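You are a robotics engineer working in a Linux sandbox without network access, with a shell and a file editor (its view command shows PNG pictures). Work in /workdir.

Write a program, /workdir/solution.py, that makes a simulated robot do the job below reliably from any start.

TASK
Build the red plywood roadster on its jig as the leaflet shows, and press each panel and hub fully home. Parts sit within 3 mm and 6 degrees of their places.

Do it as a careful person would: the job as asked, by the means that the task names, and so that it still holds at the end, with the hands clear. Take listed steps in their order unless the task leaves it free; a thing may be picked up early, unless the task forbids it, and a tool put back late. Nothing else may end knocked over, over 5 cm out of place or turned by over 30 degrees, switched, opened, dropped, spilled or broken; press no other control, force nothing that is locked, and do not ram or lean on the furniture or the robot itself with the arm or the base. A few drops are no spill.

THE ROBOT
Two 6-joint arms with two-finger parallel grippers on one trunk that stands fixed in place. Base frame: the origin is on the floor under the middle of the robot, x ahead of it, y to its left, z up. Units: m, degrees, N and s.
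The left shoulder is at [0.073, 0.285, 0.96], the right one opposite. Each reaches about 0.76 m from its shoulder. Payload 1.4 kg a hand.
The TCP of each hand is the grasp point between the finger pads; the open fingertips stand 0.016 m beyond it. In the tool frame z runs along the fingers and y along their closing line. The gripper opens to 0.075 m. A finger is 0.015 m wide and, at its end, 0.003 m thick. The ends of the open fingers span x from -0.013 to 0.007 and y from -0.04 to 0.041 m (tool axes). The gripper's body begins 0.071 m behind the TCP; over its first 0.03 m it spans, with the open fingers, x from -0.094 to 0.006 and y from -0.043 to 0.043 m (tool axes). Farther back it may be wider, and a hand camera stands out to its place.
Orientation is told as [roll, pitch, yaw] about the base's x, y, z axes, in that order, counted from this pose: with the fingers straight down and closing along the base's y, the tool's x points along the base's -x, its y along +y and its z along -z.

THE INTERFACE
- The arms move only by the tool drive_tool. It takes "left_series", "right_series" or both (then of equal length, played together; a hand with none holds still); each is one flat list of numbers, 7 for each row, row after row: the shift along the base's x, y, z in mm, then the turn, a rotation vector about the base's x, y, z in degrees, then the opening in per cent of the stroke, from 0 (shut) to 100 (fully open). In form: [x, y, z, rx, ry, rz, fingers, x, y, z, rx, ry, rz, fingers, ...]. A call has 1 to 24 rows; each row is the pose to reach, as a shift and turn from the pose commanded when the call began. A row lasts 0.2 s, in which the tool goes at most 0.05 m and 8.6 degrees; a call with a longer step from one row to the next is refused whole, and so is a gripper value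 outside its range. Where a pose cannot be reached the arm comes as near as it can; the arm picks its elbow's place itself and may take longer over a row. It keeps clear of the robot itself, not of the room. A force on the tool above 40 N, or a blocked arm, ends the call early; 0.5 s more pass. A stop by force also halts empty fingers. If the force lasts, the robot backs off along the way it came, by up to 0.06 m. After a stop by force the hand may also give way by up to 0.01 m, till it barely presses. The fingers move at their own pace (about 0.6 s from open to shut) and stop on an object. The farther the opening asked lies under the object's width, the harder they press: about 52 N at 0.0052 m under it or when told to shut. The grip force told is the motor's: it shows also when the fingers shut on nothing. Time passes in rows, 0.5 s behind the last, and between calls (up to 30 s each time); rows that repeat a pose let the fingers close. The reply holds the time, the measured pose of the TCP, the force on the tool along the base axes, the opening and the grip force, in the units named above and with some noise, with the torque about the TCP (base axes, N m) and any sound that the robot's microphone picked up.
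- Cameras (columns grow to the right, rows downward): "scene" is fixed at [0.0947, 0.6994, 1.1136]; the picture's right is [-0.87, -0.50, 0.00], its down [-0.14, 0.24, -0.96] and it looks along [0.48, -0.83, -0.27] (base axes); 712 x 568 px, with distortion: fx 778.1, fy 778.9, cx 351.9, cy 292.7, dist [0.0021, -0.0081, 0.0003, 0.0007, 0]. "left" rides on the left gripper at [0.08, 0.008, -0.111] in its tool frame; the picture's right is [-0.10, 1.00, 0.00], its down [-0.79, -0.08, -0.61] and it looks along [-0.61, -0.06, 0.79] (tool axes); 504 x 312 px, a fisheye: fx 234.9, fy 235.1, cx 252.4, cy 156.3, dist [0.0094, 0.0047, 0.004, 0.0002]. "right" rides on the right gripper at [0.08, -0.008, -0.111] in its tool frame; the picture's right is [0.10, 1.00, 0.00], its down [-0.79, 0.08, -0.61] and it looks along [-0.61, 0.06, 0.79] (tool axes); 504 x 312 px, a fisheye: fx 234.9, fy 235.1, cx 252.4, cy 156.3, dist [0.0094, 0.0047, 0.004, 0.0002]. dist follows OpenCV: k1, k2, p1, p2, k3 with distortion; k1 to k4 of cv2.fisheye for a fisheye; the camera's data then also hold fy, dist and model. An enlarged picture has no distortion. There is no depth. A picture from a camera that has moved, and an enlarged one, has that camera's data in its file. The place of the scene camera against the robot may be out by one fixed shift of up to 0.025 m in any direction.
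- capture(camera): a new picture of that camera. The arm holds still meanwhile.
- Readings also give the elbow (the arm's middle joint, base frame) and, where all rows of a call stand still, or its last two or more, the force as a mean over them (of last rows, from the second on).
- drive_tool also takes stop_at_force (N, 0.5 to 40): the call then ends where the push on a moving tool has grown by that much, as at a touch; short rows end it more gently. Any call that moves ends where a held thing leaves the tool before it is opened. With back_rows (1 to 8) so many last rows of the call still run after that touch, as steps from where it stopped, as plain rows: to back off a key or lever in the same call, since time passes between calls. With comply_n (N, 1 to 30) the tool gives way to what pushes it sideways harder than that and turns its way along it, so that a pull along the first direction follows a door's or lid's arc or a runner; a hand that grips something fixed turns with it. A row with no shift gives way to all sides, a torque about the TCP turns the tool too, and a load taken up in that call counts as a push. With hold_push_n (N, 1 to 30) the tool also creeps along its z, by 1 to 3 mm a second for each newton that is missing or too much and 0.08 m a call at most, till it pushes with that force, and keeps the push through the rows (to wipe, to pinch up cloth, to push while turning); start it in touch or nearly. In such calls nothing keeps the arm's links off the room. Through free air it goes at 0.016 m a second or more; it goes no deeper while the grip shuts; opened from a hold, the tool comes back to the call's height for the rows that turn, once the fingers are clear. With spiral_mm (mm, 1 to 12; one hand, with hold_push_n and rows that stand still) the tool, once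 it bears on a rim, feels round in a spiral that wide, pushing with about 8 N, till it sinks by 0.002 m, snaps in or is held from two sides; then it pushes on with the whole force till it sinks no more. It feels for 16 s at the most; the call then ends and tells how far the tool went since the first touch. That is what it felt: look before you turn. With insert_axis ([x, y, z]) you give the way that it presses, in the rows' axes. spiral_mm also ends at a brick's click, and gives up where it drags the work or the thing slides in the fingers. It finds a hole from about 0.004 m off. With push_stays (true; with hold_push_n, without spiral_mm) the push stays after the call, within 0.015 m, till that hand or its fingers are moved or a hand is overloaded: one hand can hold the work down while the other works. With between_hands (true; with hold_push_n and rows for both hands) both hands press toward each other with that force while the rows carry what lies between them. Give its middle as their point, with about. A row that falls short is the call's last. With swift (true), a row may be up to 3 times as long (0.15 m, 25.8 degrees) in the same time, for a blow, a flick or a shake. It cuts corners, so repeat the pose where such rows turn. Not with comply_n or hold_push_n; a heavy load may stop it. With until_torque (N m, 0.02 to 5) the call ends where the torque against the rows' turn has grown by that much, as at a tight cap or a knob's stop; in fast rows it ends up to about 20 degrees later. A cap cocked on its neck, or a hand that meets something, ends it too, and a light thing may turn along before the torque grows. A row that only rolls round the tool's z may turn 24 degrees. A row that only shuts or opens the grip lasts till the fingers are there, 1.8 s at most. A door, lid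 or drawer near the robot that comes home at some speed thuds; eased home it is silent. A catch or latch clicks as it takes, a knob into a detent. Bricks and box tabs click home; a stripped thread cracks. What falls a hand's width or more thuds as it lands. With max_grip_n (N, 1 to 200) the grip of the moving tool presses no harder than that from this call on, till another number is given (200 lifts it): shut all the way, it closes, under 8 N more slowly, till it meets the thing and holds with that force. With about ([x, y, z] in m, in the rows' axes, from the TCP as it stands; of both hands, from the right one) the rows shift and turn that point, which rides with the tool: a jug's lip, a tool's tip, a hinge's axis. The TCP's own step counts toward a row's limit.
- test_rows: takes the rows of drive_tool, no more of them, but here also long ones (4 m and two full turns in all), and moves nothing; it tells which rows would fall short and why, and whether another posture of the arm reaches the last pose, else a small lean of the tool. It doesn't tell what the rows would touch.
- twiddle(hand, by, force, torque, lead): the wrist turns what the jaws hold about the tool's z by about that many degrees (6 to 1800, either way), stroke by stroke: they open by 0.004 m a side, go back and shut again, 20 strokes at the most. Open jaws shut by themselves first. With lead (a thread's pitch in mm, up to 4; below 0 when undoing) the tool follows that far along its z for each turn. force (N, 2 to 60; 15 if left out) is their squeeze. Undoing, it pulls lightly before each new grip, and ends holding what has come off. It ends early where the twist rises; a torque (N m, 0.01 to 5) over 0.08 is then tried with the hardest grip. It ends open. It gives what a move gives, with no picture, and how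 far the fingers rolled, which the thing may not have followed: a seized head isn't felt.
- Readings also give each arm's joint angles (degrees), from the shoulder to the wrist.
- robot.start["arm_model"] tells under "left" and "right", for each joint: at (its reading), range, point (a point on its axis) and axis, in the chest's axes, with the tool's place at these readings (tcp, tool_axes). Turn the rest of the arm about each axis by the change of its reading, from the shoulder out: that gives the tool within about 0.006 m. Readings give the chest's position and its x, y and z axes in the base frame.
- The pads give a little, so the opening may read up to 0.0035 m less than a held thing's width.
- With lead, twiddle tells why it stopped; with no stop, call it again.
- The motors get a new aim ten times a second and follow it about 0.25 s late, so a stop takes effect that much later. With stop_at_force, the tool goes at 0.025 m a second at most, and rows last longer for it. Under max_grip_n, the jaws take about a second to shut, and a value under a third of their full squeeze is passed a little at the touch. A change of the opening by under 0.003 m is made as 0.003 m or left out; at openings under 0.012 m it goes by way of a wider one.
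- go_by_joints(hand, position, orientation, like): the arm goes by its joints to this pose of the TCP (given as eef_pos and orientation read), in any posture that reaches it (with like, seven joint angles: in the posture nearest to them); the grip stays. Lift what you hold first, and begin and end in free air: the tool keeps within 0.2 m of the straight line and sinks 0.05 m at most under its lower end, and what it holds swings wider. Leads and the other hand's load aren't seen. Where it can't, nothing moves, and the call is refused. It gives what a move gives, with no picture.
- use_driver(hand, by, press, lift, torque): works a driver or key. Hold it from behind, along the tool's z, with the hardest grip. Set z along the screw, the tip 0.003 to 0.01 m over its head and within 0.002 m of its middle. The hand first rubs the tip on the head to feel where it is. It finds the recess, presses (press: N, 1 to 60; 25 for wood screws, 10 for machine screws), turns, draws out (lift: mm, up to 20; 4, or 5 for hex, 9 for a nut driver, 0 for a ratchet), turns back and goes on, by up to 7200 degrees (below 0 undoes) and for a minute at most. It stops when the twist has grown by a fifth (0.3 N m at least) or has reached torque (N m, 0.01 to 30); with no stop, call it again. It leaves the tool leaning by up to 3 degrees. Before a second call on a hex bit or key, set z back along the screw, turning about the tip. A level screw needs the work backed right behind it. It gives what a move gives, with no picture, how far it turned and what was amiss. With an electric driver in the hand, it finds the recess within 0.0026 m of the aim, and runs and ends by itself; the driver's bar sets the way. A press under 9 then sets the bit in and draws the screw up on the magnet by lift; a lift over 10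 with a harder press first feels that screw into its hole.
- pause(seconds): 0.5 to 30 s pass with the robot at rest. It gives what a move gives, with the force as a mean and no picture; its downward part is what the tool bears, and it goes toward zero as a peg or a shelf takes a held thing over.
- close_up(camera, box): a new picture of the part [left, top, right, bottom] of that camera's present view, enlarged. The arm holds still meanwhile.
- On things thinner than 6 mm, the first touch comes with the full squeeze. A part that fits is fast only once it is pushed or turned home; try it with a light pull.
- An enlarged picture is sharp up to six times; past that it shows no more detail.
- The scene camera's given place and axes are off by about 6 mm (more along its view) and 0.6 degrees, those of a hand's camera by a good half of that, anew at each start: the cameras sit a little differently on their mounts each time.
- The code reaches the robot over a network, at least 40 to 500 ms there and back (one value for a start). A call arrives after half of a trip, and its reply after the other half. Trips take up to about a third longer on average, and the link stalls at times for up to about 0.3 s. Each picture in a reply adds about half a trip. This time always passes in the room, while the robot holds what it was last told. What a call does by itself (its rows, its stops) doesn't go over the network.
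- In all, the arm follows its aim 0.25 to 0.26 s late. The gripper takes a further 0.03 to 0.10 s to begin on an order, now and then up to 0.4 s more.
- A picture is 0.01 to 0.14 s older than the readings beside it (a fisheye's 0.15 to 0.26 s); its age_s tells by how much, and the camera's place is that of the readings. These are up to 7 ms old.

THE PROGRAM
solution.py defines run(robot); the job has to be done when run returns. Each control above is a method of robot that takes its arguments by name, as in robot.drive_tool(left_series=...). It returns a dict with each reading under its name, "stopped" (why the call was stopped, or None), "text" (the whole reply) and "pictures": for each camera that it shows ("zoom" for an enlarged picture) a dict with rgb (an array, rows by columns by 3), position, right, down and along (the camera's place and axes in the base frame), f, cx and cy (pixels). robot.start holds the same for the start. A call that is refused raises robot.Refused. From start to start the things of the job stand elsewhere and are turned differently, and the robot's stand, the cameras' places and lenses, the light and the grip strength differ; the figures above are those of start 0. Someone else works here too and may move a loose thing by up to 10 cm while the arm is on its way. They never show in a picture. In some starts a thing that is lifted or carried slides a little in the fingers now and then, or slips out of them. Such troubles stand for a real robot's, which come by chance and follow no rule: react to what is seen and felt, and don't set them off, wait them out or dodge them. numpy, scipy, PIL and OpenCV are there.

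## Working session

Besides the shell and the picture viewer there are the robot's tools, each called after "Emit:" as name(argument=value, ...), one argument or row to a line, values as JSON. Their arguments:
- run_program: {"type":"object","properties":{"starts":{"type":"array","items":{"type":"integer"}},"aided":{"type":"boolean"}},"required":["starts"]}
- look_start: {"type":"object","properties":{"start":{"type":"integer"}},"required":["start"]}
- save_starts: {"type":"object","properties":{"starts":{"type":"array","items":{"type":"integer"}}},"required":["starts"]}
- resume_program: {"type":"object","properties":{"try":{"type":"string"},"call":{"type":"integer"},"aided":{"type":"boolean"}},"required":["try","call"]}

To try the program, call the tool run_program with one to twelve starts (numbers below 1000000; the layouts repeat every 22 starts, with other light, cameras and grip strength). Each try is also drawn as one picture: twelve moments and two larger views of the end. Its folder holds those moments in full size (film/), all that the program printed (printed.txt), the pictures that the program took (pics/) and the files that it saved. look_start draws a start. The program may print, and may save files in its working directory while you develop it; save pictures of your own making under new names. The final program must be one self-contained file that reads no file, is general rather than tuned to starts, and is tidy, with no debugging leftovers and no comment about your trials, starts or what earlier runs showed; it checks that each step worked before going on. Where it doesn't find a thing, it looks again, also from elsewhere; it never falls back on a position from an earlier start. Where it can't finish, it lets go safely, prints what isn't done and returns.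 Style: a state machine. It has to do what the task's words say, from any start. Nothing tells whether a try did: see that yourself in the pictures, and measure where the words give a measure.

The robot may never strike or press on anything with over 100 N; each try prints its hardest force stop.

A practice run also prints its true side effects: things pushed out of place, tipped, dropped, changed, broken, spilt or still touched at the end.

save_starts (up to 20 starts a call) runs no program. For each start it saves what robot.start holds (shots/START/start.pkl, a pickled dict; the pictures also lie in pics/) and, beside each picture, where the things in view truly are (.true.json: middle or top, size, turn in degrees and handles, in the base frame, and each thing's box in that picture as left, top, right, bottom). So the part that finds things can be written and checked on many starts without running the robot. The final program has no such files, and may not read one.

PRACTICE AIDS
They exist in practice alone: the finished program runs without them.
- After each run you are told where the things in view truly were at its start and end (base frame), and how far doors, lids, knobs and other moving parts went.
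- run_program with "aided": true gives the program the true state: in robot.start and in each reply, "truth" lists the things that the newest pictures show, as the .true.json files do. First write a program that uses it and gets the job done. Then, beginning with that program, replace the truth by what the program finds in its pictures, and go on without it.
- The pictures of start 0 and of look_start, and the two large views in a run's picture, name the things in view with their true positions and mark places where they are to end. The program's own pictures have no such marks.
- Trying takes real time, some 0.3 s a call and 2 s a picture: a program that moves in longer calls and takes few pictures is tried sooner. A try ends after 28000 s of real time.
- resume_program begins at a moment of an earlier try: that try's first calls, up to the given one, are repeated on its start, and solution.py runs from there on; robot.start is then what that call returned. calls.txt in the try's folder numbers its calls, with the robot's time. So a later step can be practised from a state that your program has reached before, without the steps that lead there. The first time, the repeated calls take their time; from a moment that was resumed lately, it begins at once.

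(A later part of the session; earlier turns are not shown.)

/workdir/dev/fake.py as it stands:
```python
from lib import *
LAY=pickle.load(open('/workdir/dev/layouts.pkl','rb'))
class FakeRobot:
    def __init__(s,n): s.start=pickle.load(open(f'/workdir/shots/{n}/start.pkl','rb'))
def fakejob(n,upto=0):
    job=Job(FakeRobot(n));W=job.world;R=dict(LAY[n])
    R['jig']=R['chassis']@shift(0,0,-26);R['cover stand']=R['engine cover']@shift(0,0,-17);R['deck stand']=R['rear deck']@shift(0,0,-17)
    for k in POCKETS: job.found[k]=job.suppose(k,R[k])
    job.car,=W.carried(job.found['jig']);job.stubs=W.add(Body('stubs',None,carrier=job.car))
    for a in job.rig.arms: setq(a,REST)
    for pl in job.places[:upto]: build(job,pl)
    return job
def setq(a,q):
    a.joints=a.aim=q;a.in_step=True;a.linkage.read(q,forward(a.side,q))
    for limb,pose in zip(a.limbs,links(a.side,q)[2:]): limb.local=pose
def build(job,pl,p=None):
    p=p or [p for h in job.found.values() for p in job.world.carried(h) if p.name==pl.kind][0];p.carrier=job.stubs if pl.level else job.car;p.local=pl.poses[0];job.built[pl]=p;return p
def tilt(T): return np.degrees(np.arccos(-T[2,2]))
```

```bash
cd /workdir; cat src/70_* src/80_*
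```

```text
# ----------------------------------------------------------------------------------------------------------- planner

FINGERTIP = 16.0


class Place:
    """Where a part belongs on the car. It goes in along way, and at each gate, so many mm from home, has to find a
    slot by moving along an axis. It may be let go at loose mm. The last push leans toward the middle of the jig."""

    def __init__(self, name, kind, position, way, gates, loose, flips=(), spins=1):
        self.name, self.kind, self.way, self.gates, self.entry, self.loose = name, kind, way, gates, gates[0][0], loose
        self.level = way @ Z == 0
        self.push = unit(way - 0.25 * Z if self.level else way - 0.12 * np.sign(position[1]) * Y)
        self.poses = [shift(*position) @ turn(180 * flip) @ turn(360 * k / spins * Y)
                      for flip in (0 * Z, *flips) for k in range(spins)]


def leaflet():
    """The places in the order of the leaflet's steps; within a step, the tail's come first."""
    corners = [(f"{end} {hand}", x, side) for end, x in zip(("rear", "front"), AXLES[::-1])
               for hand, side in SIDES.items()]
    crossing = [(36, Y), (14, X), (5, X)]
    return ([Place(f"{hand} side", "side", (0, side * TRACK, 0), -Z, [(20, Y), (11, X)], 2)
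             for hand, side in SIDES.items()]
            + [Place("rear wall", "wall", (REAR_WALL_X, 0, 0), -Z, crossing, 2, [Z]),
               Place("front wall", "wall", (FRONT_WALL_X, 0, 0), -Z, crossing, 2, [Z]),
               Place("tailboard", "tailboard", (TAILBOARD_X, 0, 0), -Z, crossing, 2),
               Place("radiator", "radiator", (RADIATOR_X, 0, 0), -Z, crossing, 2),
               Place("rear deck", "rear deck", (76, 0, 47), -Z, [(8, X)], 1),
               Place("engine cover", "engine cover", (-69.5, 0, 47), -Z, [(8, X)], 1),
               Place("windscreen", "windscreen", (WINDSCREEN_X, 0, 0), -Z, [(40, Y), (18, X), (5, X)], 2)]
            + [Place(f"{name} wheel", "wheel", (x, side * 47.2, AXLE_HEIGHT), -side * Y, [(15.3, X)], 2, [Z], 36)
               for name, x, side in corners]
            + [Place(f"{name} hub", "hub", (x, side * 54, AXLE_HEIGHT), -side * Y, [(8.5, X)], 5.6, [Z], 2)
               for name, x, side in corners])


class Grasp:
    """A pose of the tool in a part's frame, with the part's width there and the opening to come at it with.
    Where the part turns as the fingers shut, the tool comes at it in another pose. Not all are fit to put it in."""

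    def __init__(self, pose, width, play, cost, approach=None, fit=True):
        self.fit = fit
        self.pose, self.width, self.opening, self.cost = pose, width, min(width + 2 * play, STROKE), cost
        self.approach = pose if approach is None else approach


def grasps(spot, axis, width, depth, play, cost=0.0, about=-Z, angles=range(-70, 71, 5)):
    """The grasps that close along an axis on a spot, with the fingertips by a depth beyond it."""
    for angle, sign in itertools.product(angles, (1, -1)):
        along = apply(turn(angle * axis), about)
        pose = frame(np.cross(sign * axis, along), sign * axis, spot) @ shift(-1, 0, depth - FINGERTIP)
        yield Grasp(pose, width, play, cost)


def rim_grasps(radius, depth, slants):
    for angle in range(0, 360, 30):
        out = apply(turn(angle * Y), Z)
        for slant in slants:
            yield from grasps(radius * out, Y, 6, depth, 6, abs(slant) / 60, -out, [slant])


def panel_grasps(tab):
    return [*grasps((0, 0, 48.5), Y, 2 * tab, 3, 6), *grasps((0, 0, 43), X, 6, 5, 6, 1.0, angles=range(-60, 61, 15))]


def side_grasps():
    found = [grasp for x, z in ((-85, 26), (-54, 26), (-25, 26), (0, 24), (61, 26), (88, 26))
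             for grasp in grasps((x, 0, z), Y, 6, 6, 6, abs(x) / 40, angles=range(-60, 61, 10))]
    for first, second in itertools.pairwise(STATIONS):
        middle = (first + second) / 2
        found += grasps((middle, 0, 30), X, second - first - 6.4, 5, 1.6, 1.5 + abs(middle) / 40)
    return found


def cover_grasps(middle, end):
    square = [grasp for about in (-Z, Z) for grasp in grasps((middle, 0, 0), Y, 56, 4, 6, 1.5, about)]
    askew = [Grasp(grasp.pose, 56, 10, 3.5 + abs(skew) / 8, turn(skew * Z) @ grasp.pose)
             for grasp in square[:len(square) // 2] for skew in (-32, -24, -16, -8, 8, 16, 24, 32)]
    return [*square, *askew, *grasps((end, 0, 0), Z, 6, 5, 6, 2.0, -np.sign(end) * X, range(-60, 61, 20))]


def tip_grasps(spot, axis, width, play, toward):
    """The grasps that close along an axis, with the foremost corners of the fingertips as far toward as a spot."""
    corners = np.array([(5.5, 0, FINGERTIP), (7, 0, FINGERTIP - 1.5), (-4, 0, FINGERTIP), (-7, 0, FINGERTIP - 1.5)])
    for lean, sign in itertools.product(range(-70, 71, 10), (1, -1)):
        pose = frame(np.cross(sign * axis, apply(turn(lean * axis), toward)), sign * axis, spot)
        yield Grasp(pose @ shift(-corners[np.argmax(apply(pose, corners) @ toward)]), width, play, 0, fit=False)


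def flat_grasps(normal, spans, skews=(0,)):
    """The grasps on the edges of a part that lies on either face. Each span is a spot, an axis and a width."""
    for (spot, axis, width), sign, skew in itertools.product(spans, (1, -1), skews):
        swing = twist(np.r_[0, 0, 0, skew * normal], np.array(spot))
        for grasp in tip_grasps(spot + 1.6 * sign * normal, axis, width, 0, sign * normal):
            yield Grasp(grasp.pose, width, 5 + abs(skew) / 3, abs(skew) / 5, swing @ grasp.pose, False)


def diameters(width):
    return [((0, 0, 0), apply(turn(angle * Y), X), width) for angle in range(0, 180, 15)]


GRASPS = {
    "side": side_grasps(),
    "wall": panel_grasps(15),
    "radiator": panel_grasps(10),
    "tailboard": panel_grasps(6),
    "windscreen": [*grasps((0, 0, 73), Y, 67.5, 3, 6), *grasps((0, 0, 80), X, 6, 4, 6, 0.5, angles=range(-60, 61, 15))],
    "engine cover": cover_grasps(2, -38) + list(grasps((-22, 0, 0), Y, 54.5, 3.5, 6)),
    "rear deck": cover_grasps(-1, 33) + list(grasps((12, 0, 0), Y, 56, 3.5, 6)),
    "wheel": list(rim_grasps(21, 5, range(-55, 56, 5))),
    "hub": list(rim_grasps(9.5, 3.5, range(-60, 61, 5))),
}
HUB_PRESSING = [grasp for spot, axis, width in diameters(26) for way in (Y, -Y)
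                for grasp in tip_grasps(1.2 * way, axis, width, 5, way)]
SKEWS = (-30, -15, 0, 15, 30)
STRAY_GRASPS = {
    "side": list(flat_grasps(Y, [((x, 0, 18), Z, 36) for x in (-88, -52, 58, 85)] + [((15, 0, 14), Z, 28)], SKEWS)),
    **{kind: list(flat_grasps(X, [((0, 0, 23.5), Z, 57), ((0, 0, 48.5), Y, 2 * tab)], SKEWS))
       for kind, tab in (("wall", 15), ("radiator", 10), ("tailboard", 6))},
    "windscreen": list(flat_grasps(X, [((0, 0, 23.5), Z, 57), ((0, 0, 80), Z, 8), ((0, 0, 73), Y, 67.5)], SKEWS)),
    **{kind: list(flat_grasps(Z, [((0, 0, 0), Y, 56)], SKEWS)) for kind in ("engine cover", "rear deck")},
    "wheel": list(flat_grasps(Y, diameters(56))),
    "hub": list(flat_grasps(Y, diameters(26))),
}


def square_to(axes, offset):
    """What is left of an offset across some axes."""
    return offset - axes * (axes @ offset)[..., None]


def posture_cost(joints, tools):
    """How awkward postures are: near a limit, with the wrist folded or with the fingers far from upright."""
    margin = slack(joints)
    tilt = np.degrees(np.arccos(np.clip(-tools[..., 2, 2], -1, 1)))
    cost = 25 / np.maximum(margin + 2, 1) + ((joints[..., 4] - 90) / 45) ** 2 + (tilt / 50) ** 2
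    return np.where(margin > 1, cost, np.inf)


class Hold:
    """An arm's grasp on a part at a pose."""

    def __init__(self, arm, grasp, pose, cost):
        self.arm, self.grasp, self.pose, self.cost = arm, grasp, pose, cost


class Site:
    """Where a part is to be held: at any of some poses, with room for the hand at some offsets from there.
    The fingers come open to take it, or else hold it and are to let go with some play. They may have to push there."""

    def __init__(self, poses, offsets, obstacles, play=None, push=None):
        self.poses, self.offsets, self.obstacles, self.play = np.array(poses), offsets, obstacles, play
        self.push, self.gaps = push, {}

    def tool(self, grasp):
        return grasp.approach if self.play is None else grasp.pose

    def stations(self, tools):
        """The tool at each offset. Open fingers come square to their closing line."""
        for offset in self.offsets:
            station = tools.copy()
            station[..., :3, 3] += square_to(tools[..., :3, 1], offset) if self.play is None else offset
            yield station

    def costs(self, arm, choices):
        tools = self.poses @ np.array([self.tool(grasp) for grasp in choices])[:, None]
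        costs = np.max([posture_cost(backward(arm.side, station), tools) for station in self.stations(tools)], 0)
        return costs if self.push is None else costs + norm(np.cross(tools[..., :3, 2], self.push)) ** 2

    def crowding(self, arm, grasp, pose):
        tool = pose @ self.tool(grasp)
        key = arm.name, np.round(tool + 0.0123, 1).tobytes()
        if key not in self.gaps:
            gap, opening = 6.0, grasp.opening if self.play is None else grasp.width + 2 * self.play
            for station in self.stations(tool):
                gap = clearance(arm.ghost.at(station, opening), self.obstacles, gap)
            self.gaps[key] = gap
        return 4 / (self.gaps[key] + 0.7) if self.gaps[key] > 0.3 else np.inf

    def holds(self, arm, choices, count, source=None):
        """The best holds here; given a source with one pose, only with grasps that also serve there."""
        costs = self.costs(arm, choices) + [[grasp.cost] for grasp in choices]
        costs = costs + source.costs(arm, choices) if source else costs
        found, tried, taken = [], len(self.gaps), set()
        for index in np.argsort(costs, axis=None)[:np.isfinite(costs).sum()]:
            row, column = divmod(index, len(self.poses))
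            if len(self.gaps) > tried + 300 or len(found) >= count and costs[row, column] > found[count - 1].cost - 0.6:
                break
            grasp, pose = choices[row], self.poses[column]
            if row in taken:
                continue
            cost = costs[row, column] + (source.crowding(arm, grasp, source.poses[0]) if source else 0)
            cost += self.crowding(arm, grasp, pose) if np.isfinite(cost) else 0
            if np.isfinite(cost):
                taken.add(row)
                found = sorted(found + [Hold(arm, grasp, pose, cost)], key=lambda hold: hold.cost)
        return found[:count]


def meeting_poses():
    turns = Rotation.random(3000, random_state=0).as_matrix()
    spots = np.array(list(itertools.product((390, 440, 490), (-60, 0, 60), (910, 950))), float)
    poses = np.tile(np.eye(4), (len(turns), 1, 1))
    poses[:, :3, :3], poses[:, :3, 3] = turns, spots[np.arange(len(poses)) % len(spots)]
    return poses


MEETING_POSES, HANDOVER_COST, BACK_OFF = meeting_poses(), 3.0, 50.0


def meeting(part, given, taken, obstacles):
    """The best hold in the air for one arm to take a part from the other, if the two grasps leave each other room."""
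    pair, gap = (given, taken), 20.0
    for backs in ((0, 0), (0, 20), (20, 0), (0, BACK_OFF), (BACK_OFF, 0)):
        gap = clearance(*[hold.arm.ghost.at(hold.grasp.pose @ shift(0, 0, -back), hold.grasp.opening)
                          for hold, back in zip(pair, backs)], gap)
    if gap < 4:
        return None
    poses = MEETING_POSES @ shift(-(given.grasp.pose[:3, 3] + taken.grasp.pose[:3, 3]) / 2)
    costs = 40 / gap + sum(Site(poses, [0 * Z], []).costs(hold.arm, [hold.grasp])[0] for hold in pair)
    for index in np.argsort(costs)[:min(12, np.isfinite(costs).sum())]:
        bones, bodies, free = [], [Body(part.name, part.shape, poses[index])], True
        for hold in pair:
            tool = poses[index] @ hold.grasp.pose
            free &= slack(backward(hold.arm.side, tool @ shift(0, 0, -BACK_OFF))) > 5
            joints = links(hold.arm.side, backward(hold.arm.side, tool))[2:5, :3, 3]
            bones.append(np.vstack([np.linspace(a, b, 8) for a, b in itertools.pairwise(joints)]))
            bodies += hold.arm.ghost.at(tool, hold.grasp.opening)
        if free and norm(bones[0][:, None] - bones[1]).min() > 130 and clearance(bodies, obstacles, 30) >= 30:
            return Hold(taken.arm, taken.grasp, poses[index], costs[index] + HANDOVER_COST)
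    return None


def route_cost(route):
    return sum(hold.cost for hold in route) if route and all(route) else np.inf


def handovers(part, starts, ends, obstacles, limit=40):
    """Routes from some holds to others of the other arm, over a meeting in the air."""

    def promise(pair):
        first, second = (apply(hold.grasp.pose, (-30, 0, -60)) for hold in pair)
        return pair[0].cost + pair[1].cost + ((max(norm(first - second), 1) - 170) / 45) ** 2

    pairs = sorted(itertools.product(starts, ends), key=promise)
    routes = [[start, meeting(part, start, end, obstacles), end] for start, end in pairs[:limit]]
    return sorted(filter(all, routes), key=route_cost)


def best_route(rig, part, source, target, held=None):
    """The holds by which a part gets from its source, or from a present hold, to its target."""
    choices, routes = GRASPS[part.name], []
    takings = choices + STRAY_GRASPS[part.name] if part.carrier.name == "table" else choices
    for arm in [held.arm] * held.grasp.fit if held else rig.arms:
        for end in target.holds(arm, [held.grasp] if held else choices, 1, source):
            routes.append([held or Hold(arm, end.grasp, part.pose, 0), end])
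    for steps, bar in ((1, 11), (2, 30)):
        if min(map(route_cost, routes), default=np.inf) < bar:
            break
        for arm in [held.arm] if held else rig.arms:
            starts, other = [held] if held else source.holds(arm, takings, 8), rig.other(arm)
            ends = target.holds(other if steps == 1 else arm, choices, 60) if starts else []
            if steps == 1:
                routes += handovers(part, starts, ends, target.obstacles)[:1]
            elif ends:
                middles = [Hold(other, grasp, None, grasp.cost) for grasp in choices[::max(1, len(choices) // 150) | 1]]
                for first in handovers(part, starts, middles, target.obstacles)[:5]:
                    for second in handovers(part, first[2:], ends, target.obstacles, 15)[:1]:
                        routes.append(first[:2] + second[1:])
    return min(routes, key=route_cost, default=None)
# -------------------------------------------------------------------------------------------------------------- cell

REST = np.array([0, -10, 72, 68, 90, 0.0])
OUTLOOKS = [(390, 340, 1000, 0), (420, 340, 1010, 22), (400, 200, 990, 20), (430, 430, 970, 12), (480, 260, 960, 35)]
GOOD_FIT, ROOM = 0.45, 30.0


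def note(*words):
    pass


def widened(points, margin):
    return np.vstack([points + sign * margin * axis for sign in (-1, 1) for axis in (X, Y, Z)])


class Cell:
    """The robot in its workplace: free travel, and looking at things."""

    def __init__(self, robot):
        self.world = World()
        self.rig = Rig(robot, self.world)
        self.found, self.contents, self.calibrated = {}, dict(POCKETS), []

    def obstacles(self, *exempt):
        """Everything but the arms, what they hold, and some more bodies."""
        riding = [body for arm in self.rig.arms for body in arm.solids]
        return [body for body in self.world.scene if body not in riding and body not in exempt]

    def travel(self, arm, goal):
        """Takes an arm through free air to some joints, by a bow that keeps it clear, and slowly where it is narrow."""
        if slack(goal) < -3:
            raise Trouble(f"the {arm.name} arm cannot reach that far")
        obstacles = self.obstacles() + self.rig.other(arm).solids
        shares = (1 - np.cos(np.linspace(0, np.pi, int(np.abs(goal - arm.joints).max() / 2.2) + 9)))[:, None] / 2
        homeward = REST - (arm.joints + goal) / 2
        bows = [-lift * np.eye(6)[1] for lift in (0, 4, 8, 14, 22)] + [share * homeward for share in (0.4, 0.7, 1)]

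        def gap(joints):
            return clearance(arm.phantom(joints, arm.width), obstacles, ROOM)

        first, last, best = gap(arm.joints), gap(goal), (np.inf,)
        for bow in bows:
            ahead = np.clip((shares - 0.12) / 0.76, 0, 1) if bow.any() else shares
            path = arm.joints + ahead * (goal - arm.joints) + bow * np.minimum(1, 4 * np.minimum(shares, 1 - shares))
            lengths = norm(np.diff([arm.tool_at(joints)[:3, 3] for joints in path], axis=0))
            run = np.r_[0, np.cumsum(lengths)]
            wanted = np.minimum(first + 0.3 * run, last + 0.3 * (run[-1] - run)).clip(0, ROOM) - 3
            lack, gaps = 100.0 * (slack(path).min() < min(slack(goal), slack(arm.joints), 1) - 1), []
            for joints, want in zip(path, wanted):
                if lack < best[0]:
                    gaps.append(gap(joints))
                    lack = max(lack, (want - gaps[-1]) * (1 + 3 * (gaps[-1] < 3)))
            if lack < best[0]:
                best = lack, path, lengths, np.maximum(gaps[1:], 0)
            if lack <= 0:
                break
        lack, path, lengths, gaps = best
        if lack > 15 and min(np.abs(end - REST).max() for end in (arm.joints, goal)) > 4:
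            self.rest(arm)
            return self.travel(arm, goal)
        note("  travel", arm.name, round(lack, 1), gaps.min().round(1))
        rows = np.r_[0, np.cumsum(np.maximum(lengths / (8 + 1.2 * gaps), np.abs(np.diff(path, axis=0)).max(1) / 5))]
        moments = np.linspace(0, rows[-1], int(rows[-1]) + 3)[1:]
        arm.glide(np.transpose([np.interp(moments, rows, joint) for joint in path.T]))

    def rest(self, arm):
        if np.abs(arm.joints - REST).max() > 4:
            self.travel(arm, REST)

    def recognise(self, views, anchor, bodies=None, least=GOOD_FIT):
        """Matches a body to views, and takes the result over if it is good."""
        fit = self.world.match(views, anchor, bodies)
        fit.good = fit.quality - 0.012 * np.clip(fit.surprise - 10, 0, 20) >= least and fit.support >= 12
        if fit.good:
            self.world.accept(fit)
        return fit

    def group(self, body):
        return [body] + [member for member in self.world.carried(body) if member.shape is not None]

    def follow(self, view, body):
        """Matches a body with what it carries to a view; where that fails, once more on the guess that it has moved."""
        fit = self.recognise([view], body, self.group(body))
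        if not fit.good and fit.support >= 25:
            known = self.world.covariance.copy()
            if body.carrier is None:
                self.world.blur(body, (8, 8, 0), (0, 0, 5))
            elif body.carrier.name == "tool":
                self.world.shake(body, body.carrier.pose @ shift(PINCH), (3, 0.1, 3), (1.5, 9, 1.5))
            else:
                self.world.blur(body, 2, 3)
            fit = self.recognise([view], body, self.group(body), max(0.57, fit.quality + 0.1))
            if not fit.good:
                self.world.covariance = known
        return fit.good

    def calibrate(self, arm):
        """Finds how the camera sits on its mount, from the fingers that it sees."""
        for opening, depth in ((STROKE, -30), (34, -12)):
            arm.grip(opening)
            corners = [(7, side * (opening / 2 + 8), z) for side in (-1, 1) for z in (FINGERTIP + 3, depth)]
            self.recognise([arm.view(apply(arm.tool.pose, corners))], arm.jaws, arm.hand.fingers, 0.35)
        self.calibrated.append(arm)

    def suppose(self, kind, pose):
        body = self.world.add(Body(kind, SHAPES[kind], pose), (12, 12, 0.5), (0.1, 0.1, 4))
        for name, local in self.contents[kind]:
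            self.world.add(Body(name, SHAPES[name], local, body), *(STANDING if "rack" in kind else LYING))
        return body

    def mislay(self, holder):
        """Forgets where a rack or stand is, but not what is in it."""
        self.contents[holder.name] = [(part.name, part.usual) for part in self.world.carried(holder)]
        self.world.remove(self.found.pop(holder.name))

    def compare(self, view, kind, pose):
        """The better match to a view of a thing at a pose or turned half round, and the pose that this gives."""
        trials = []
        for half_turn in (0, 180):
            body = self.suppose(kind, pose @ turn(half_turn * Z))
            fit = self.world.match([view], body, self.group(body))
            trials.append((fit, view.camera.pose @ fit.seen))
            self.world.remove(body)
        fit, seen = max(trials, key=lambda trial: trial[0].quality * min(trial[0].support, 30))
        return fit, shift(*seen[:2, 3], TABLE_HEIGHT) @ turn(heading(seen[:, 0]) * Z)

    def discover(self, arm, view, kind):
        """Looks for a thing on the table in a wide view, and makes sure of it in an enlarged one."""
        look = LOOKS[kind]
        support = look.support * (len(self.contents[kind]) + 1) / (len(POCKETS[kind]) + 1)
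        for spot in places(colour_map(view, self.world.scene, look.height), look.size, look.inside, look.outside, 3):
            fit, pose = self.compare(view, kind, spot)
            if fit.quality > 0.5 and fit.support > 0.7 * support:
                corners = [(u, v, 20) for u, v in np.array(rectangle(-0.6, 0.6, -0.6, 0.6)) * look.size]
                fit, pose = self.compare(arm.view(apply(pose, corners)), kind, pose)
                note("  discover", kind, round(fit.quality, 2), round(fit.support), pose[:2, 3])
                if fit.quality > look.quality and fit.support > 1.3 * support:
                    fit.anchor = self.found[kind] = self.suppose(kind, pose)
                    self.world.accept(fit)
                    return

    def look_out(self, arm, outlook):
        """Takes a wide view of the table from an outlook, and brings what is known up to date with it."""
        x, y, z, tilt = outlook
        self.travel(arm, arm.joints_for(shift(x, y * arm.side, z) @ turn(-tilt * Y) @ DOWN))
        arm.grip(12)
        view = arm.view()
        for body in self.found.values():
            self.recognise([view], body, self.group(body), 0.55)
        return view

    def missing(self):
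        return [kind for kind in LOOKS if kind not in self.found and self.contents[kind]]

    def look_round(self):
        """Finds the jig, the racks and the stands that are missing, from as many outlooks as it takes."""
        for outlook, arm in itertools.product(OUTLOOKS, self.rig.arms[::-1]):
            if self.missing() or arm not in self.calibrated:
                view = self.look_out(arm, outlook)
                for kind in self.missing():
                    if kind == "jig" or "jig" in self.found:
                        self.discover(arm, view, kind)
                if arm not in self.calibrated:
                    self.calibrate(arm)
        for arm in self.rig.arms:
            self.rest(arm)
        for body in self.found.values():
            points = np.vstack([member.probes for member in self.group(body)])
            self.recognise([self.rig.overseer.view(widened(points, 12))], body, self.group(body), 0.55)

    def confirm(self, part, poses):
        """Tries poses of a part, which lie near each other, against enlarged views, and keeps the best if it fits."""
        points = widened(np.vstack([apply(pose, part.shape.probes) for pose in poses]), 10)
        eyes = sorted(self.rig.arms, key=lambda arm: norm(arm.tool.pose[:3, 3] - points.mean(0))) + [self.rig.overseer]
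        views = [eye.view(points) for eye in eyes if eye.lens.shows(eye.lens.project(points.mean(0)), 15)]
        known, trials = [body.local for body in self.world.bodies], []
        linkages, covariance = [arm.linkage.offsets for arm in self.rig.arms], self.world.covariance.copy()
        for pose in poses + [None]:
            if pose is None:
                worth, pose = max(trials, key=lambda trial: trial[0])
                if worth < 0.5:
                    return False
            self.world.put(part, self.world.table, pose, 3, 6)
            fits = [self.recognise([view], part) for view in views * 2][len(views):]
            weights = [min(fit.support, 60) for fit in fits]
            trials.append((np.dot(weights, [fit.quality for fit in fits]) / (sum(weights) + 6), part.pose))
            note("  confirm", trials[-1][0], part.pose[:3, 3], part.pose[2, :3])
            if len(trials) <= len(poses):
                for body, local in zip(self.world.bodies, known):
                    body.local = local
                for arm, offsets in zip(self.rig.arms, linkages):
                    arm.linkage.offsets = offsets
                self.world.covariance = covariance.copy()
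        return True

    def seek(self, part, guesses):
        """Looks for a part that has got lost: where it is guessed to be, and then all over the table."""
        self.world.put(part, self.world.table, shift(0, 0, -1000))
        for outlook in OUTLOOKS:
            views = [self.look_out(arm, outlook) for arm in self.rig.arms] + [self.rig.overseer.view()]
            clues = [Clues(view, self.world.scene) for view in views]
            poses = stray_poses(clues, part.shape, 8)
            groups = []
            for pose in poses:
                middle = apply(pose, part.shape.middle)
                near = [group for group in groups if norm(apply(group[0], part.shape.middle) - middle) < 40]
                near[0].append(pose) if near else groups.append([pose])
            if any(self.confirm(part, group) for group in groups[:2] + [[guess] for guess in guesses]):
                return True
        return False
```

```bash
cd /workdir; cat src/90_*; cat dev/wrap.py dev/sim.py build.sh
```

```text
# --------------------------------------------------------------------------------------------------------------- job

HOVER, LIFT, PATIENCE = 4.0, 45.0, 7
PUSHES, LIGHT_GRIP = (14, 20, 26, 32, 39, 46), 7
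LEVEL_TOLERANCE = spread((0.5, 1.5, 0.7), (2.5, 1.0, 2.5))


class Job(Cell):
    """The state machine. Each state is a method that returns the name of the next one."""

    def __init__(self, robot):
        super().__init__(robot)
        self.state, self.places, self.built = "survey", leaflet(), {}
        self.car = self.stubs = self.place = self.part = self.route = self.home = None
        self.setbacks, self.pressers = 0, []

    def run(self):
        while self.state:
            self.step()

    def step(self):
        try:
            self.state = getattr(self, self.state)()
        except (Trouble, ValueError, cv2.error) as trouble:
            print(f"Setback in {self.state}: {trouble}")
            self.setbacks += 1
            endings = {"give_up": "finish", "finish": "report"}
            self.state = endings.get(self.state, "recover" if self.setbacks <= PATIENCE else "give_up")

    # What is known of the part in hand

    @property
    def arm(self):
        return self.route[0].arm

    @property
    def way(self):
        return self.car.pose[:3, :3] @ self.place.way

    def seat(self, height):
        """The part's pose at a height before its home."""
        return self.car.pose @ shift(-self.place.way * height) @ self.home

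    def misfit(self):
        """How the part lies against its home, in the car's axes."""
        return difference(inverse(self.car.pose) @ self.part.pose, self.home)

    def height(self):
        return -self.misfit()[:3] @ self.place.way

    def choose_home(self, pose):
        self.home = min(self.place.poses, key=lambda home: norm(difference(self.car.pose @ home, pose)))

    def engaged(self):
        """Whether the part has found its slots or its stub."""
        misfit = self.misfit()
        return (self.height() < self.place.entry - 1.5 and norm(square_to(self.place.way, misfit[:3])) < 4
                and norm(misfit[3:]) < 20)

    def stages(self):
        """Offsets from home: where the part is let go, where it is lined up, and where it arrives over the car."""
        before = -self.way * (self.place.entry + HOVER)
        return [-self.way * self.place.loose, before, before + (60 * Z - 6 * self.way if self.place.level else 35 * Z)]

    def source(self, pose, way=-Z, push=None):
        return Site([pose], [0 * way, -20 * way, -LIFT * way], self.obstacles(self.part), push=push)

    def target(self):
        return Site(self.car.pose @ np.array(self.place.poses), self.stages(), self.obstacles(self.part),
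                    0 if self.place.kind == "hub" else 3, None if self.place.level else self.way)

    # Looking

    def watch(self, arm, landmarks, points, wide=False):
        """Looks at the part and the landmarks near it from the hand and from aside. Tells whether the part was seen."""
        seen = False
        for eye, focus in [(arm, None)] * wide + [(self.rig.overseer, points), (arm, points)]:
            view = eye.view(focus and focus())
            seen |= [self.follow(view, body) for body in [*landmarks, self.part]][-1]
        return seen

    def observe(self, wide=False):
        """Looks at the part and the car."""
        arm, part = self.arm, self.part
        self.world.blur(arm.play, 0.8, 0.3)
        self.world.blur(self.car, 0.1, 0.15)
        if part.carrier is arm.tool:
            self.world.shake(part, arm.tool.pose @ shift(PINCH), (0.3, 0.05, 0.3), (0.2, 0.7, 0.2))
        return self.watch(arm, [self.car], lambda: np.vstack([part.probes, apply(self.seat(0), part.shape.probes)]), wide)

    # Handling

    def take(self, hold, way, landmarks, pose, force=200):
        """Brings the open fingers along a way to the part, whose pose a function tells, and shuts them on it."""
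        part, arm, grasp = self.part, hold.arm, hold.grasp
        way = square_to((pose() @ grasp.approach)[:3, 1], way)

        def goal(back):
            return shift(-way * back) @ pose() @ grasp.approach

        arm.grip(grasp.opening)
        self.travel(arm, arm.joints_for(goal(LIFT)))
        if not self.watch(arm, landmarks, lambda: part.probes, True):
            raise Trouble(f"the {part.name} is not where it was")
        arm.way_out = [-20 * way, (20 - LIFT) * way]
        arm.move(goal(20))
        arm.servo(goal(20), spread((4, max(grasp.opening - grasp.width, 6) / 4, 4), (2, 3, 2), arm.tool.pose))
        arm.move(goal(3), speed=30)
        self.watch(arm, landmarks, lambda: widened(apply(goal(0), [PINCH]), 32))
        arm.servo(goal(0), spread((1.3, 1.0, 1.1), (1.5, 2, 1.5), arm.tool.pose))
        arm.grip(0, force)
        note("== width", arm.width, grasp.width, difference(arm.tool.pose, goal(0)))
        if abs(arm.width + 0.8 - grasp.width) > 3:
            raise Trouble(f"the fingers missed the {part.name}")
        local = inverse(arm.tool.pose) @ part.pose @ grasp.approach @ inverse(grasp.pose)
        local = twist(np.r_[0, 0, 0, np.degrees(np.cross(local[:3, :3] @ grasp.pose[:3, 1], Y))], PINCH) @ local
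        local = shift(0, -apply(local, grasp.pose[:3, 3])[1], 0) @ local
        self.world.put(part, arm.tool, arm.tool.pose @ local)
        self.world.shake(part, arm.tool.pose @ shift(PINCH), (1.0, 0.2, 1.0), (0.7, 2, 0.7))

    def line_up(self):
        """Brings the part just before its first gate."""
        place = self.place
        tolerance = spread((0.8, 1.2, 0.8) if place.level else (1, 1, 3), (1.2, 0.9, 0.7 + place.level))
        for _ in range(3):
            if not self.observe():
                raise Trouble(f"the {place.name} is out of sight")
            if self.arm.servo(self.seat(place.entry + HOVER - place.level), tolerance, self.part, 5) == 0:
                break

    def bear(self, poses, force):
        """Takes the part through some poses under a light push."""
        aims = self.arm.bearing(poses, force, self.part, LEVEL_TOLERANCE if self.place.level else None)
        self.arm.send(aims[1:] + aims[-1:] * 2)

    def advance(self, height, force):
        self.bear(line(self.part.pose, self.seat(height), 15), force * self.way)

    def sweep(self, reach, drag, force):
        """Slides the part over its seat and on by a reach, under a push and against a drag. Tells how short it fell."""
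        reach, middle = self.car.pose[:3, :3] @ reach, self.seat(self.height())
        end = shift(reach) @ middle
        poses = line(self.part.pose, middle, 8) if norm(difference(middle, self.part.pose)) > 1 else []
        self.bear([self.part.pose] + poses + line(middle, end, 5), force * self.way + drag * unit(reach))
        return (end - self.part.pose)[:3, 3] @ unit(reach)

    def pass_gate(self, gate, axis):
        level = self.place.level
        if self.height() > gate + 10:
            self.arm.move(self.seat(gate + 4), self.part, 30)
        self.advance(min(self.height(), gate) - 4, 0.01)
        drag = 0.5
        for attempt in range(8):
            self.observe()
            note("  gate", gate, self.misfit().round(1), self.arm.force)
            if self.height() < gate - 2:
                return
            if level and abs(self.misfit()[2]) > 1.4:
                self.arm.move(self.seat(gate + HOVER - 1), self.part, 30)
                self.line_up()
                self.advance(gate - 4, 0.01)
                continue
            sense = -np.sign(self.misfit()[:3] @ axis)
            short = self.sweep(sense * (1.0 + 0.3 * attempt) * axis, drag, 2 - 0.5 * level)
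            note("  swept", sense, drag, self.misfit().round(1), self.arm.force)
            self.advance(self.height() - 2, 2.5 - 0.5 * level)
            drag = np.clip(drag + 0.2 * short, 0, 3)
        raise Trouble(f"the {self.place.name} does not go in")

    def put_down(self, arm):
        """Lays what an arm holds on a free spot of the table."""
        part, obstacles = arm.load[0], self.obstacles()[1:]
        for x, y in itertools.product((340, 400, 460, 520), (300, 400, 200, 480, 100)):
            tool = shift(x, y * arm.side, 0) @ turn(heading((x - SHOULDER[0], arm.side * (y - SHOULDER[1]))) * Z) @ DOWN
            bodies = arm.ghost.at(tool, arm.width) + [Body(part.name, part.shape, part.local, arm.ghost.tool)]
            tool[2, 3] = TABLE_HEIGHT + 2 - min(body.probes[:, 2].min() for body in bodies)
            arm.ghost.at(tool, arm.width)
            if clearance(bodies, obstacles, 25) >= 25 and slack(arm.joints_for(tool)) > 5:
                self.travel(arm, arm.joints_for(shift(LIFT * Z) @ tool))
                arm.move(tool, speed=30)
                self.world.put(part, self.world.table, part.pose, 5, 10)
                arm.grip(arm.width + 14)
                arm.withdraw(LIFT * Z)
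                return
        raise Trouble(f"there is no room to put the {part.name} down")

    # The states

    def survey(self):
        self.look_round()
        if self.missing():
            raise Trouble("not found: " + ", ".join(self.missing()))
        if self.car is None:
            self.car, = self.world.carried(self.found["jig"])
            self.stubs = self.world.add(Body("stubs", None, carrier=self.car))
        return "choose"

    def choose(self):
        """Chooses the next place, the part for it and the way to bring it there. A stray part comes first."""
        place = next((place for place in self.places if place not in self.built), None)
        if place is None:
            return "finish"
        if place is not self.place:
            self.place, self.setbacks = place, 0
        stock = self.world.carried(self.world.table) or [
            part for holder in self.found.values() for part in self.world.carried(holder) if part.name == place.kind]
        options = []
        for self.part in stock:
            route = best_route(self.rig, self.part, self.source(self.part.pose), self.target())
            options.append((route_cost(route), self.part, route))
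        cost, self.part, self.route = min(options, key=lambda option: option[0])
        if self.route is None:
            raise Trouble(f"the {place.name} is out of reach")
        note("==", place.name, round(cost, 1), [hold.arm.name for hold in self.route])
        self.rig.snapped, self.pressers = False, []
        return "pick"

    def pick(self):
        holder = self.part.carrier
        self.rest(self.rig.other(self.arm))
        self.arm.synchronise()
        self.take(self.route[0], -Z, [holder] if holder in self.found.values() else [], lambda: self.part.pose)
        if holder in self.found.values():
            self.world.blur(holder, (5, 5, 0), (0, 0, 2))
        self.arm.way_out = [20 * Z, (LIFT - 20) * Z]
        self.arm.leave()
        return "carry"

    def carry(self):
        """Sees how the part has come to lie in the fingers, and plans the rest of its way from that."""
        arm, part, planned = self.arm, self.part, self.route[0].grasp
        if not self.watch(arm, [], lambda: part.probes):
            raise Trouble(f"the {part.name} is out of sight")
        grasp = Grasp(inverse(part.local), planned.width, (planned.opening - planned.width) / 2, 0, fit=planned.fit)
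        note("held off plan by", difference(grasp.pose, planned.pose))
        route = best_route(self.rig, part, None, self.target(), Hold(arm, grasp, None, 0))
        if route is None:
            raise Trouble(f"the {part.name} cannot be brought to its place as it is held")
        note([hold.arm.name for hold in route], route_cost(route))
        self.route = route
        return "offer" if len(route) == 2 else "hand_over"

    def hand_over(self):
        given, taken = self.route[:2]
        giver, part = given.arm, self.part
        self.rest(taken.arm)
        self.travel(giver, giver.joints_for(taken.pose, part))
        self.world.shake(part, giver.tool.pose @ shift(PINCH), (1, 0.05, 1), (0.3, 2, 0.3))
        self.watch(giver, [], lambda: part.probes)
        self.take(taken, (part.pose @ taken.grasp.pose)[:3, 2], [], lambda: part.pose)
        self.route, taken.arm.way_out = self.route[1:], []
        giver.way_out = [-BACK_OFF * giver.tool.pose[:3, 2]]
        giver.grip(given.grasp.opening)
        giver.leave()
        self.rest(giver)
        return "carry"

    def offer(self):
        arm, place, part = self.arm, self.place, self.part
        self.choose_home(self.route[-1].pose)
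        self.rest(self.rig.other(arm))
        self.travel(arm, arm.joints_for(shift(self.stages()[-1]) @ self.seat(0), part))
        self.observe(True)
        arm.way_out = [LIFT * Z]
        arm.move(self.seat(place.entry + HOVER + 1), part)
        self.line_up()
        return "insert"

    def insert(self):
        arm, place = self.arm, self.place
        arm.way_out = [-self.way * (place.entry + HOVER), LIFT * Z]
        for gate, axis in place.gates:
            if self.height() > gate - 2:
                self.pass_gate(gate, axis)
        if place.kind == "wheel":
            arm.move(self.seat(2), self.part, 20)
        self.advance(self.height() - 3 if place.level else 0, 1.5 if place.level else 2.5)
        self.observe()
        note("  gate end", self.misfit().round(1), arm.force)
        arm.way_out = [LIFT * Z]
        return "let_go" if place.level else "press"

    def press(self):
        """Pushes harder and harder, till the part snaps home."""
        arm, push = self.arm, self.car.pose[:3, :3] @ self.place.push
        self.pressers.append(arm)
        for force in PUSHES[:len(self.pressers) + 3]:
            light, hard = (arm.bearing([arm.tool.pose], amount * push)[0] for amount in (2, force))
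            if self.rig.snapped or not arm.can_aim(hard):
                break
            try:
                arm.send([*np.linspace(light, hard, 4), hard, hard, hard, *np.linspace(hard, light, 4)[1:], light])
            except Trouble:
                if arm.empty:
                    break
            note("== push", force, self.rig.snapped, self.misfit().round(1), arm.width)
        self.world.loosen(self.car, *LYING, 0.3)
        return "let_go"

    def let_go(self):
        arm, part, place = self.arm, self.part, self.place
        dangling = place.kind == "hub" and self.route[0].grasp.fit
        if dangling:
            self.advance(self.height(), 0.7)
        elif not arm.empty:
            arm.relax()
            self.observe()
        self.world.put(part, self.stubs if place.level else self.car,
                       self.seat(0 if self.rig.snapped else max(self.height(), 1)), 0.1, 0.1)
        arm.grip(self.route[0].grasp.width + (4 if dangling else 6))
        if dangling:
            arm.send(arm.bearing(line(arm.tool.pose, shift(14 * Z) @ arm.tool.pose, 20), 0.7 * self.way))
        arm.leave()
        return "check"

    def check(self):
        """Sees whether the part is home, has to be pressed again or has got lost."""
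        part, place = self.part, self.place
        self.world.loosen(self.car, *LYING, 0.7)
        if not self.rig.snapped:
            self.world.blur(part, (1, 2, 1) if place.level else 1.5, 5 if place.level else 2)
        seen = self.observe(True)
        note("== final", place.name, seen, self.rig.snapped, self.misfit().round(1))
        if not self.rig.snapped and not (seen and self.engaged()):
            return "search"
        if self.rig.snapped or place.kind == "wheel" and self.height() < 3:
            self.built[place] = part
            return "choose"
        if len(self.pressers) > 4:
            print(f"The {place.name} does not snap home.")
            return "give_up"
        return "regrasp"

    def regrasp(self):
        """Takes a part that is in its place but not home anew, with a grasp that is chosen for pushing."""
        place, hub = self.place, self.place.kind == "hub"
        site = self.source(self.seat(self.height()), self.way if hub else -Z, None if place.kind == "wheel" else self.way)
        choices = HUB_PRESSING if hub else GRASPS[place.kind]
        choices = [grasp for grasp in choices if not hub or (self.seat(0) @ grasp.pose)[:3, 2] @ self.way > 0]
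        holds = [hold for arm in self.rig.arms for hold in site.holds(arm, choices, 1)]
        if not holds:
            raise Trouble(f"the {place.name} is out of reach")
        self.route = [min(holds, key=lambda hold: hold.cost + 2 * self.pressers.count(hold.arm))]
        note("== again", self.arm.name, self.route[0].cost)
        self.rest(self.rig.other(self.arm))
        self.take(self.route[0], self.way if hub else -Z, [self.car], lambda: self.seat(self.height()),
                  LIGHT_GRIP if hub else 200)
        if not hub:
            return "insert"
        self.advance(0, 3)
        self.arm.grip(0)
        self.world.put(self.part, self.arm.tool, self.seat(1.5), (0.3, 1.5, 0.3), 2)
        self.observe()
        note("== touched", self.misfit().round(1), difference(self.arm.tool.pose, self.seat(0) @ self.route[0].grasp.pose))
        return "press"

    def recover(self):
        """Gets the hands clear after a setback, and goes on from where the part is now."""
        part, lost = self.part, False
        for arm in self.rig.arms:
            if arm.load and (arm.empty or self.rig.snapped):
                lost = not self.rig.snapped
                self.world.put(part, self.world.table if lost else self.stubs if self.place.level else self.car,
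                               part.pose if lost else self.seat(0))
        for arm in sorted(self.rig.arms, key=lambda arm: len(arm.load)):
            if arm.way_out and not arm.load:
                arm.grip(max(arm.width + 8, arm.opening))
            arm.leave()
        if self.car is None or part is None or self.missing():
            return "survey"
        if part.carrier.name == "tool":
            if self.setbacks not in (3, 6):
                self.world.shake(part, self.arm.tool.pose @ shift(PINCH), (2, 0.1, 2), (1, 5, 1))
                return "carry"
            self.put_down(self.arm)
        if part.carrier in (self.car, self.stubs):
            return "check"
        if "rack" in part.carrier.name and self.setbacks % 2:
            self.mislay(part.carrier)
            self.part = None
            return "survey"
        return "search"

    def search(self):
        """Finds a part that has slipped, fallen or been moved."""
        part, holder = self.part, self.part.carrier
        guesses = [part.pose]
        if self.home is not None and norm(self.misfit()[:3]) < self.place.entry + 15:
            guesses.append(self.seat(1.5))
        if not self.seek(part, guesses):
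            raise Trouble(f"the {part.name} is nowhere to be seen")
        self.choose_home(part.pose)
        if self.engaged():
            self.world.put(part, self.stubs if self.place.level else self.car, part.pose, 1, 2)
            return "regrasp"
        return "choose"

    def give_up(self):
        for arm in self.rig.arms:
            arm.leave()
            if arm.load and not arm.empty:
                self.put_down(arm)
        return "finish"

    def finish(self):
        for arm in self.rig.arms:
            self.rest(arm)
        return "report"

    def report(self):
        undone = [place.name for place in self.places if place not in self.built]
        print("Not done: " + ", ".join(undone) if undone else "The roadster is built.")


def run(robot):
    Job(robot).run()


# ================================================================ development wrapper
import pickle, sys, types, os, time, traceback, json
np.set_printoptions(precision=2, suppress=True, linewidth=200)
_m = types.ModuleType('solmod'); sys.modules['solmod'] = _m
for _k, _v in list(globals().items()):
    if isinstance(_v, type) and _v.__module__ == Body.__module__ and _v.__module__ != 'builtins' or _k in ('Body','Shape'):
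        setattr(_m, _k, _v)
_CLS = {k: v for k, v in globals().items() if isinstance(v, type) and getattr(v, '__module__', 0) == Body.__module__ and not k.startswith('_')}
class _Proxy:
    def __init__(s, r, n): s.r, s.n, s.start, s.Refused, s.t = r, n, r.start, r.Refused, 0
    def __getattr__(s, name):
        def f(**k):
            r = getattr(s.r, name)(**k); s.n += 1; s.t = r.get('time', s.t); s.last = r
            extra = [l for l in r['text'].splitlines() if not l.startswith(('time', 'left_', 'right_', 'chest', 'taken')) and 'f, cx and cy' not in l and 'joints allow' not in l and not l.startswith('stops so')]
            if (extra or r['stopped']) and extra != ['every row is in reach']: log('!!', name, r['stopped'], extra)
            return r
        return f
class _P(pickle.Pickler):
    def persistent_id(s, o):
        if isinstance(o, _Proxy): return ('robot',)
        if isinstance(o, type) and _CLS.get(o.__name__) is o: return ('cls', o.__name__)
        if isinstance(o, np.ndarray) and o.ndim == 3 and o.size > 100000 and not OPT.get('dump'): return ('none',)
        if isinstance(o, Shape):
            for k, v in SHAPES.items():
                if v is o: return ('shape', k)
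class _U(pickle.Unpickler):
    def persistent_load(s, p):
        return None if p[0] == 'none' else _R if p[0] == 'robot' else SHAPES[p[1]] if p[0] == 'shape' else _CLS[p[1]]
_LOG = open('log.txt', 'w'); _T0 = time.time(); _DATA = []
def log(*w):
    _LOG.write('[%d %.0fs] ' % (_R.n, time.time() - _T0) + ' '.join(('%.2f' % x) if isinstance(x, float) else str(x) for x in w) + '\n'); _LOG.flush()
def _overlay(view, scene, bodies, im, col):
    o = view.camera.pose[:3, 3]; sc = im.shape[1] / view.size[0]
    pts = np.vstack([apply(b.pose, b.shape.points[::2]) for b in bodies]); px = view.project(pts); k = view.shows(px, 0)
    pts, px = pts[k], px[k]; k = cast(scene, o, unit(pts - o))[0] > norm(pts - o) - .4
    for u, v in px[k]: cv2.circle(im, (int(((u + .5) * sc - .5) * 16), int(((v + .5) * sc - .5) * 16)), 10, col, -1, cv2.LINE_AA, 4)
_vinit = View.__init__
def _vi(s, picture, camera):
    _vinit(s, picture, camera); s.n = _R.n
View.__init__ = _vi
_rec = Cell.recognise
def _recognise(s, views, anchor, bodies=None, *a, **k):
    before = inverse(views[0].camera.pose) @ anchor.pose; t = time.time()
    if OPT.get('dump'): _P(open('m%04d_%s.pkl' % (_R.n, anchor.name[:5].replace(' ', '')), 'wb')).dump((s.world, views, anchor, bodies))
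    fit = _rec(s, views, anchor, bodies, *a, **k)
    d = np.zeros(6); sd = d
    if fit.doubt is not None:
        ab = shift(fit.pivot); d = difference(fit.camera.pose @ fit.seen @ inverse(before) @ inverse(fit.camera.pose) @ ab, ab); sd = np.sqrt(np.diag(fit.doubt))
    log('  see', anchor.name, 'F' if views[0].bend is not None else 'S' if views[0].camera.carrier is None else 'Z', 'q%.2f s%.0f m%.0f' % (fit.quality, fit.support, fit.surprise), '' if fit.good else 'BAD', d.round(1))
    arm = ([a for a in s.rig.arms if a.camera is views[0].camera] + [None])[0]
    if fit.good and arm: _DATA.append((_R.n, arm.name, anchor.name, arm.joints.copy(), arm.linkage.reading.copy(), inverse(arm.linkage.reading) @ arm.tool.pose, fit.seen, arm.camera.local.copy()))
    for v in views:
        if not hasattr(v, 'im'): v.im = cv2.resize(np.clip(v.rgb[:, :, ::-1], 0, 255).astype('u1'), None, fx=1.6 if v.bend is not None else 1, fy=1.6 if v.bend is not None else 1, interpolation=cv2.INTER_CUBIC)
        _overlay(v, s.world.scene, bodies or [anchor], v.im, (255, 0, 255) if not fit.good else (0, 255, 255) if anchor.carrier is None else (0, 255, 0))
        cv2.imwrite('v%04d.jpg' % v.n, v.im)
    return fit
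Cell.recognise = _recognise
_servo = Arm.servo
def _sv(s, goal, tol, body=None, *a, **k):
    n = _R.n; e0 = difference(goal, (body or s.tool).pose); r = _servo(s, goal, tol, body, *a, **k)
    log('  servo', s.name[0], e0.round(1), '->', difference(goal, (body or s.tool).pose).round(1), 'n', _R.n - n); return r
Arm.servo = _sv
_send = Arm.send
def _sd(s, aims, **k):
    q0 = s.joints; _send(s, aims, **k); _DATA.append((_R.n, s.name, 'send', q0, np.array(aims), s.joints, s.force))
Arm.send = _sd
def note(*w): log(*w)
_print = print
def print(*w):
    if w and str(w[0]).startswith('Setback'): log('TROUBLE', *w); isinstance(sys.exc_info()[1], Trouble) or log(traceback.format_exc())
    _print(' '.join(map(str, w))[:110])
def save(s): _P(open('ck%04d.pkl' % _R.n, 'wb')).dump((_R.n, s)); log('STATE', s.state, s.place.name if getattr(s, 'place', None) else '', 't=%.0f' % _R.t)
_run = run
def run(robot):
    global _R
    _R = _Proxy(robot, 0); job = None
    try:
        if OPT.get('ck'):
            n, job = _U(open(OPT['ck'], 'rb')).load(); _R.n = n
            for a in job.rig.arms: a.lens.camera = a.camera
        else: job = Job(_R)
        step = Job.step
        def st(s):
            save(s)
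            if OPT.get('until') and eval(OPT['until']): raise SystemExit
            step(s)
        Job.step = st
        if 'experiment' in globals(): experiment(job)
        else: job.run()
    except SystemExit: pass
    except Exception: log(traceback.format_exc()); print(traceback.format_exc().splitlines()[-1][:200])
    if job: _P(open('ck%04d_end.pkl' % _R.n, 'wb')).dump((_R.n, job))
    pickle.dump(_DATA, open('data.pkl', 'wb')); log('END'); print('calls', _R.n, 'real %.0f' % (time.time() - _T0), 'sim', _R.t)
# kinematic dry run of the whole job (no physics, no vision)
from fake import *
import lib, traceback
G=lib.__dict__
V=int(os.environ.get('V',0))
def rep(*w):
    s=' '.join(map(str,w))
    if V or (w[0]=='  travel' and (w[2]>4 or w[3]<1.5)) or (w[0]=='==' and (w[2]>9 or len(w[3])>2)): print('   ',JOB.place.name if JOB.place else '',JOB.state,'|',s[:110])
G['note']=rep;Arm.synchronise=lambda s:None
def glide(s,path): setq(s,np.array(path[-1]))
def send(s,aims,**k): setq(s,np.array(aims[-1]))
def grip(s,o,force=200):
    s.opening=o;s.width=o if o>0 else JOB._w-.6;s.hand.spread(s.width)
Arm.glide=glide;Arm.send=send;Arm.grip=grip;Arm.nudge=lambda s,st:setq(s,s.joints+st);Arm.relax=lambda s:None
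Arm.bearing=lambda s,poses,force,body=None,tolerance=None:list(s.path(poses,body))
def can(s,a): s.rig.snapped=True;return True
Arm.can_aim=can;Arm.view=Eye.view=lambda s,p=None:None
def rec(s,*a,**k): f=Fit(1,100);f.good=True;return f
Cell.recognise=rec
_take=Job.take
def take(s,hold,*a,**k): s._w=hold.grasp.width;_take(s,hold,*a,**k)
Job.take=take
for n in map(int,sys.argv[1:]):
    JOB=job=fakejob(n);job.state='choose';t=time.time();print('layout',n,job.car.pose[:2,3].round(),flush=True)
    try: job.run()
    except Exception: print(job.place.name,job.state,traceback.format_exc().splitlines()[-3:])
    print('    %.0fs'%(time.time()-t),flush=True)
#!/bin/bash
# build.sh final | build.sh "dict(ck=..., until=...)" [experiment.py]
cd /workdir
python3 - "$@" <<'PY'
import sys,glob
src='\n\n'.join(open(f).read().strip('\n')+'\n' for f in sorted(glob.glob('src/*.py')))
if sys.argv[1]!='final':
    src+='\nOPT = '+sys.argv[1]+'\n'+(open(sys.argv[2]).read() if len(sys.argv)>2 else '')+open('dev/wrap.py').read()
compile(src,'solution.py','exec');open('solution.py','w').write(src)
PY
```

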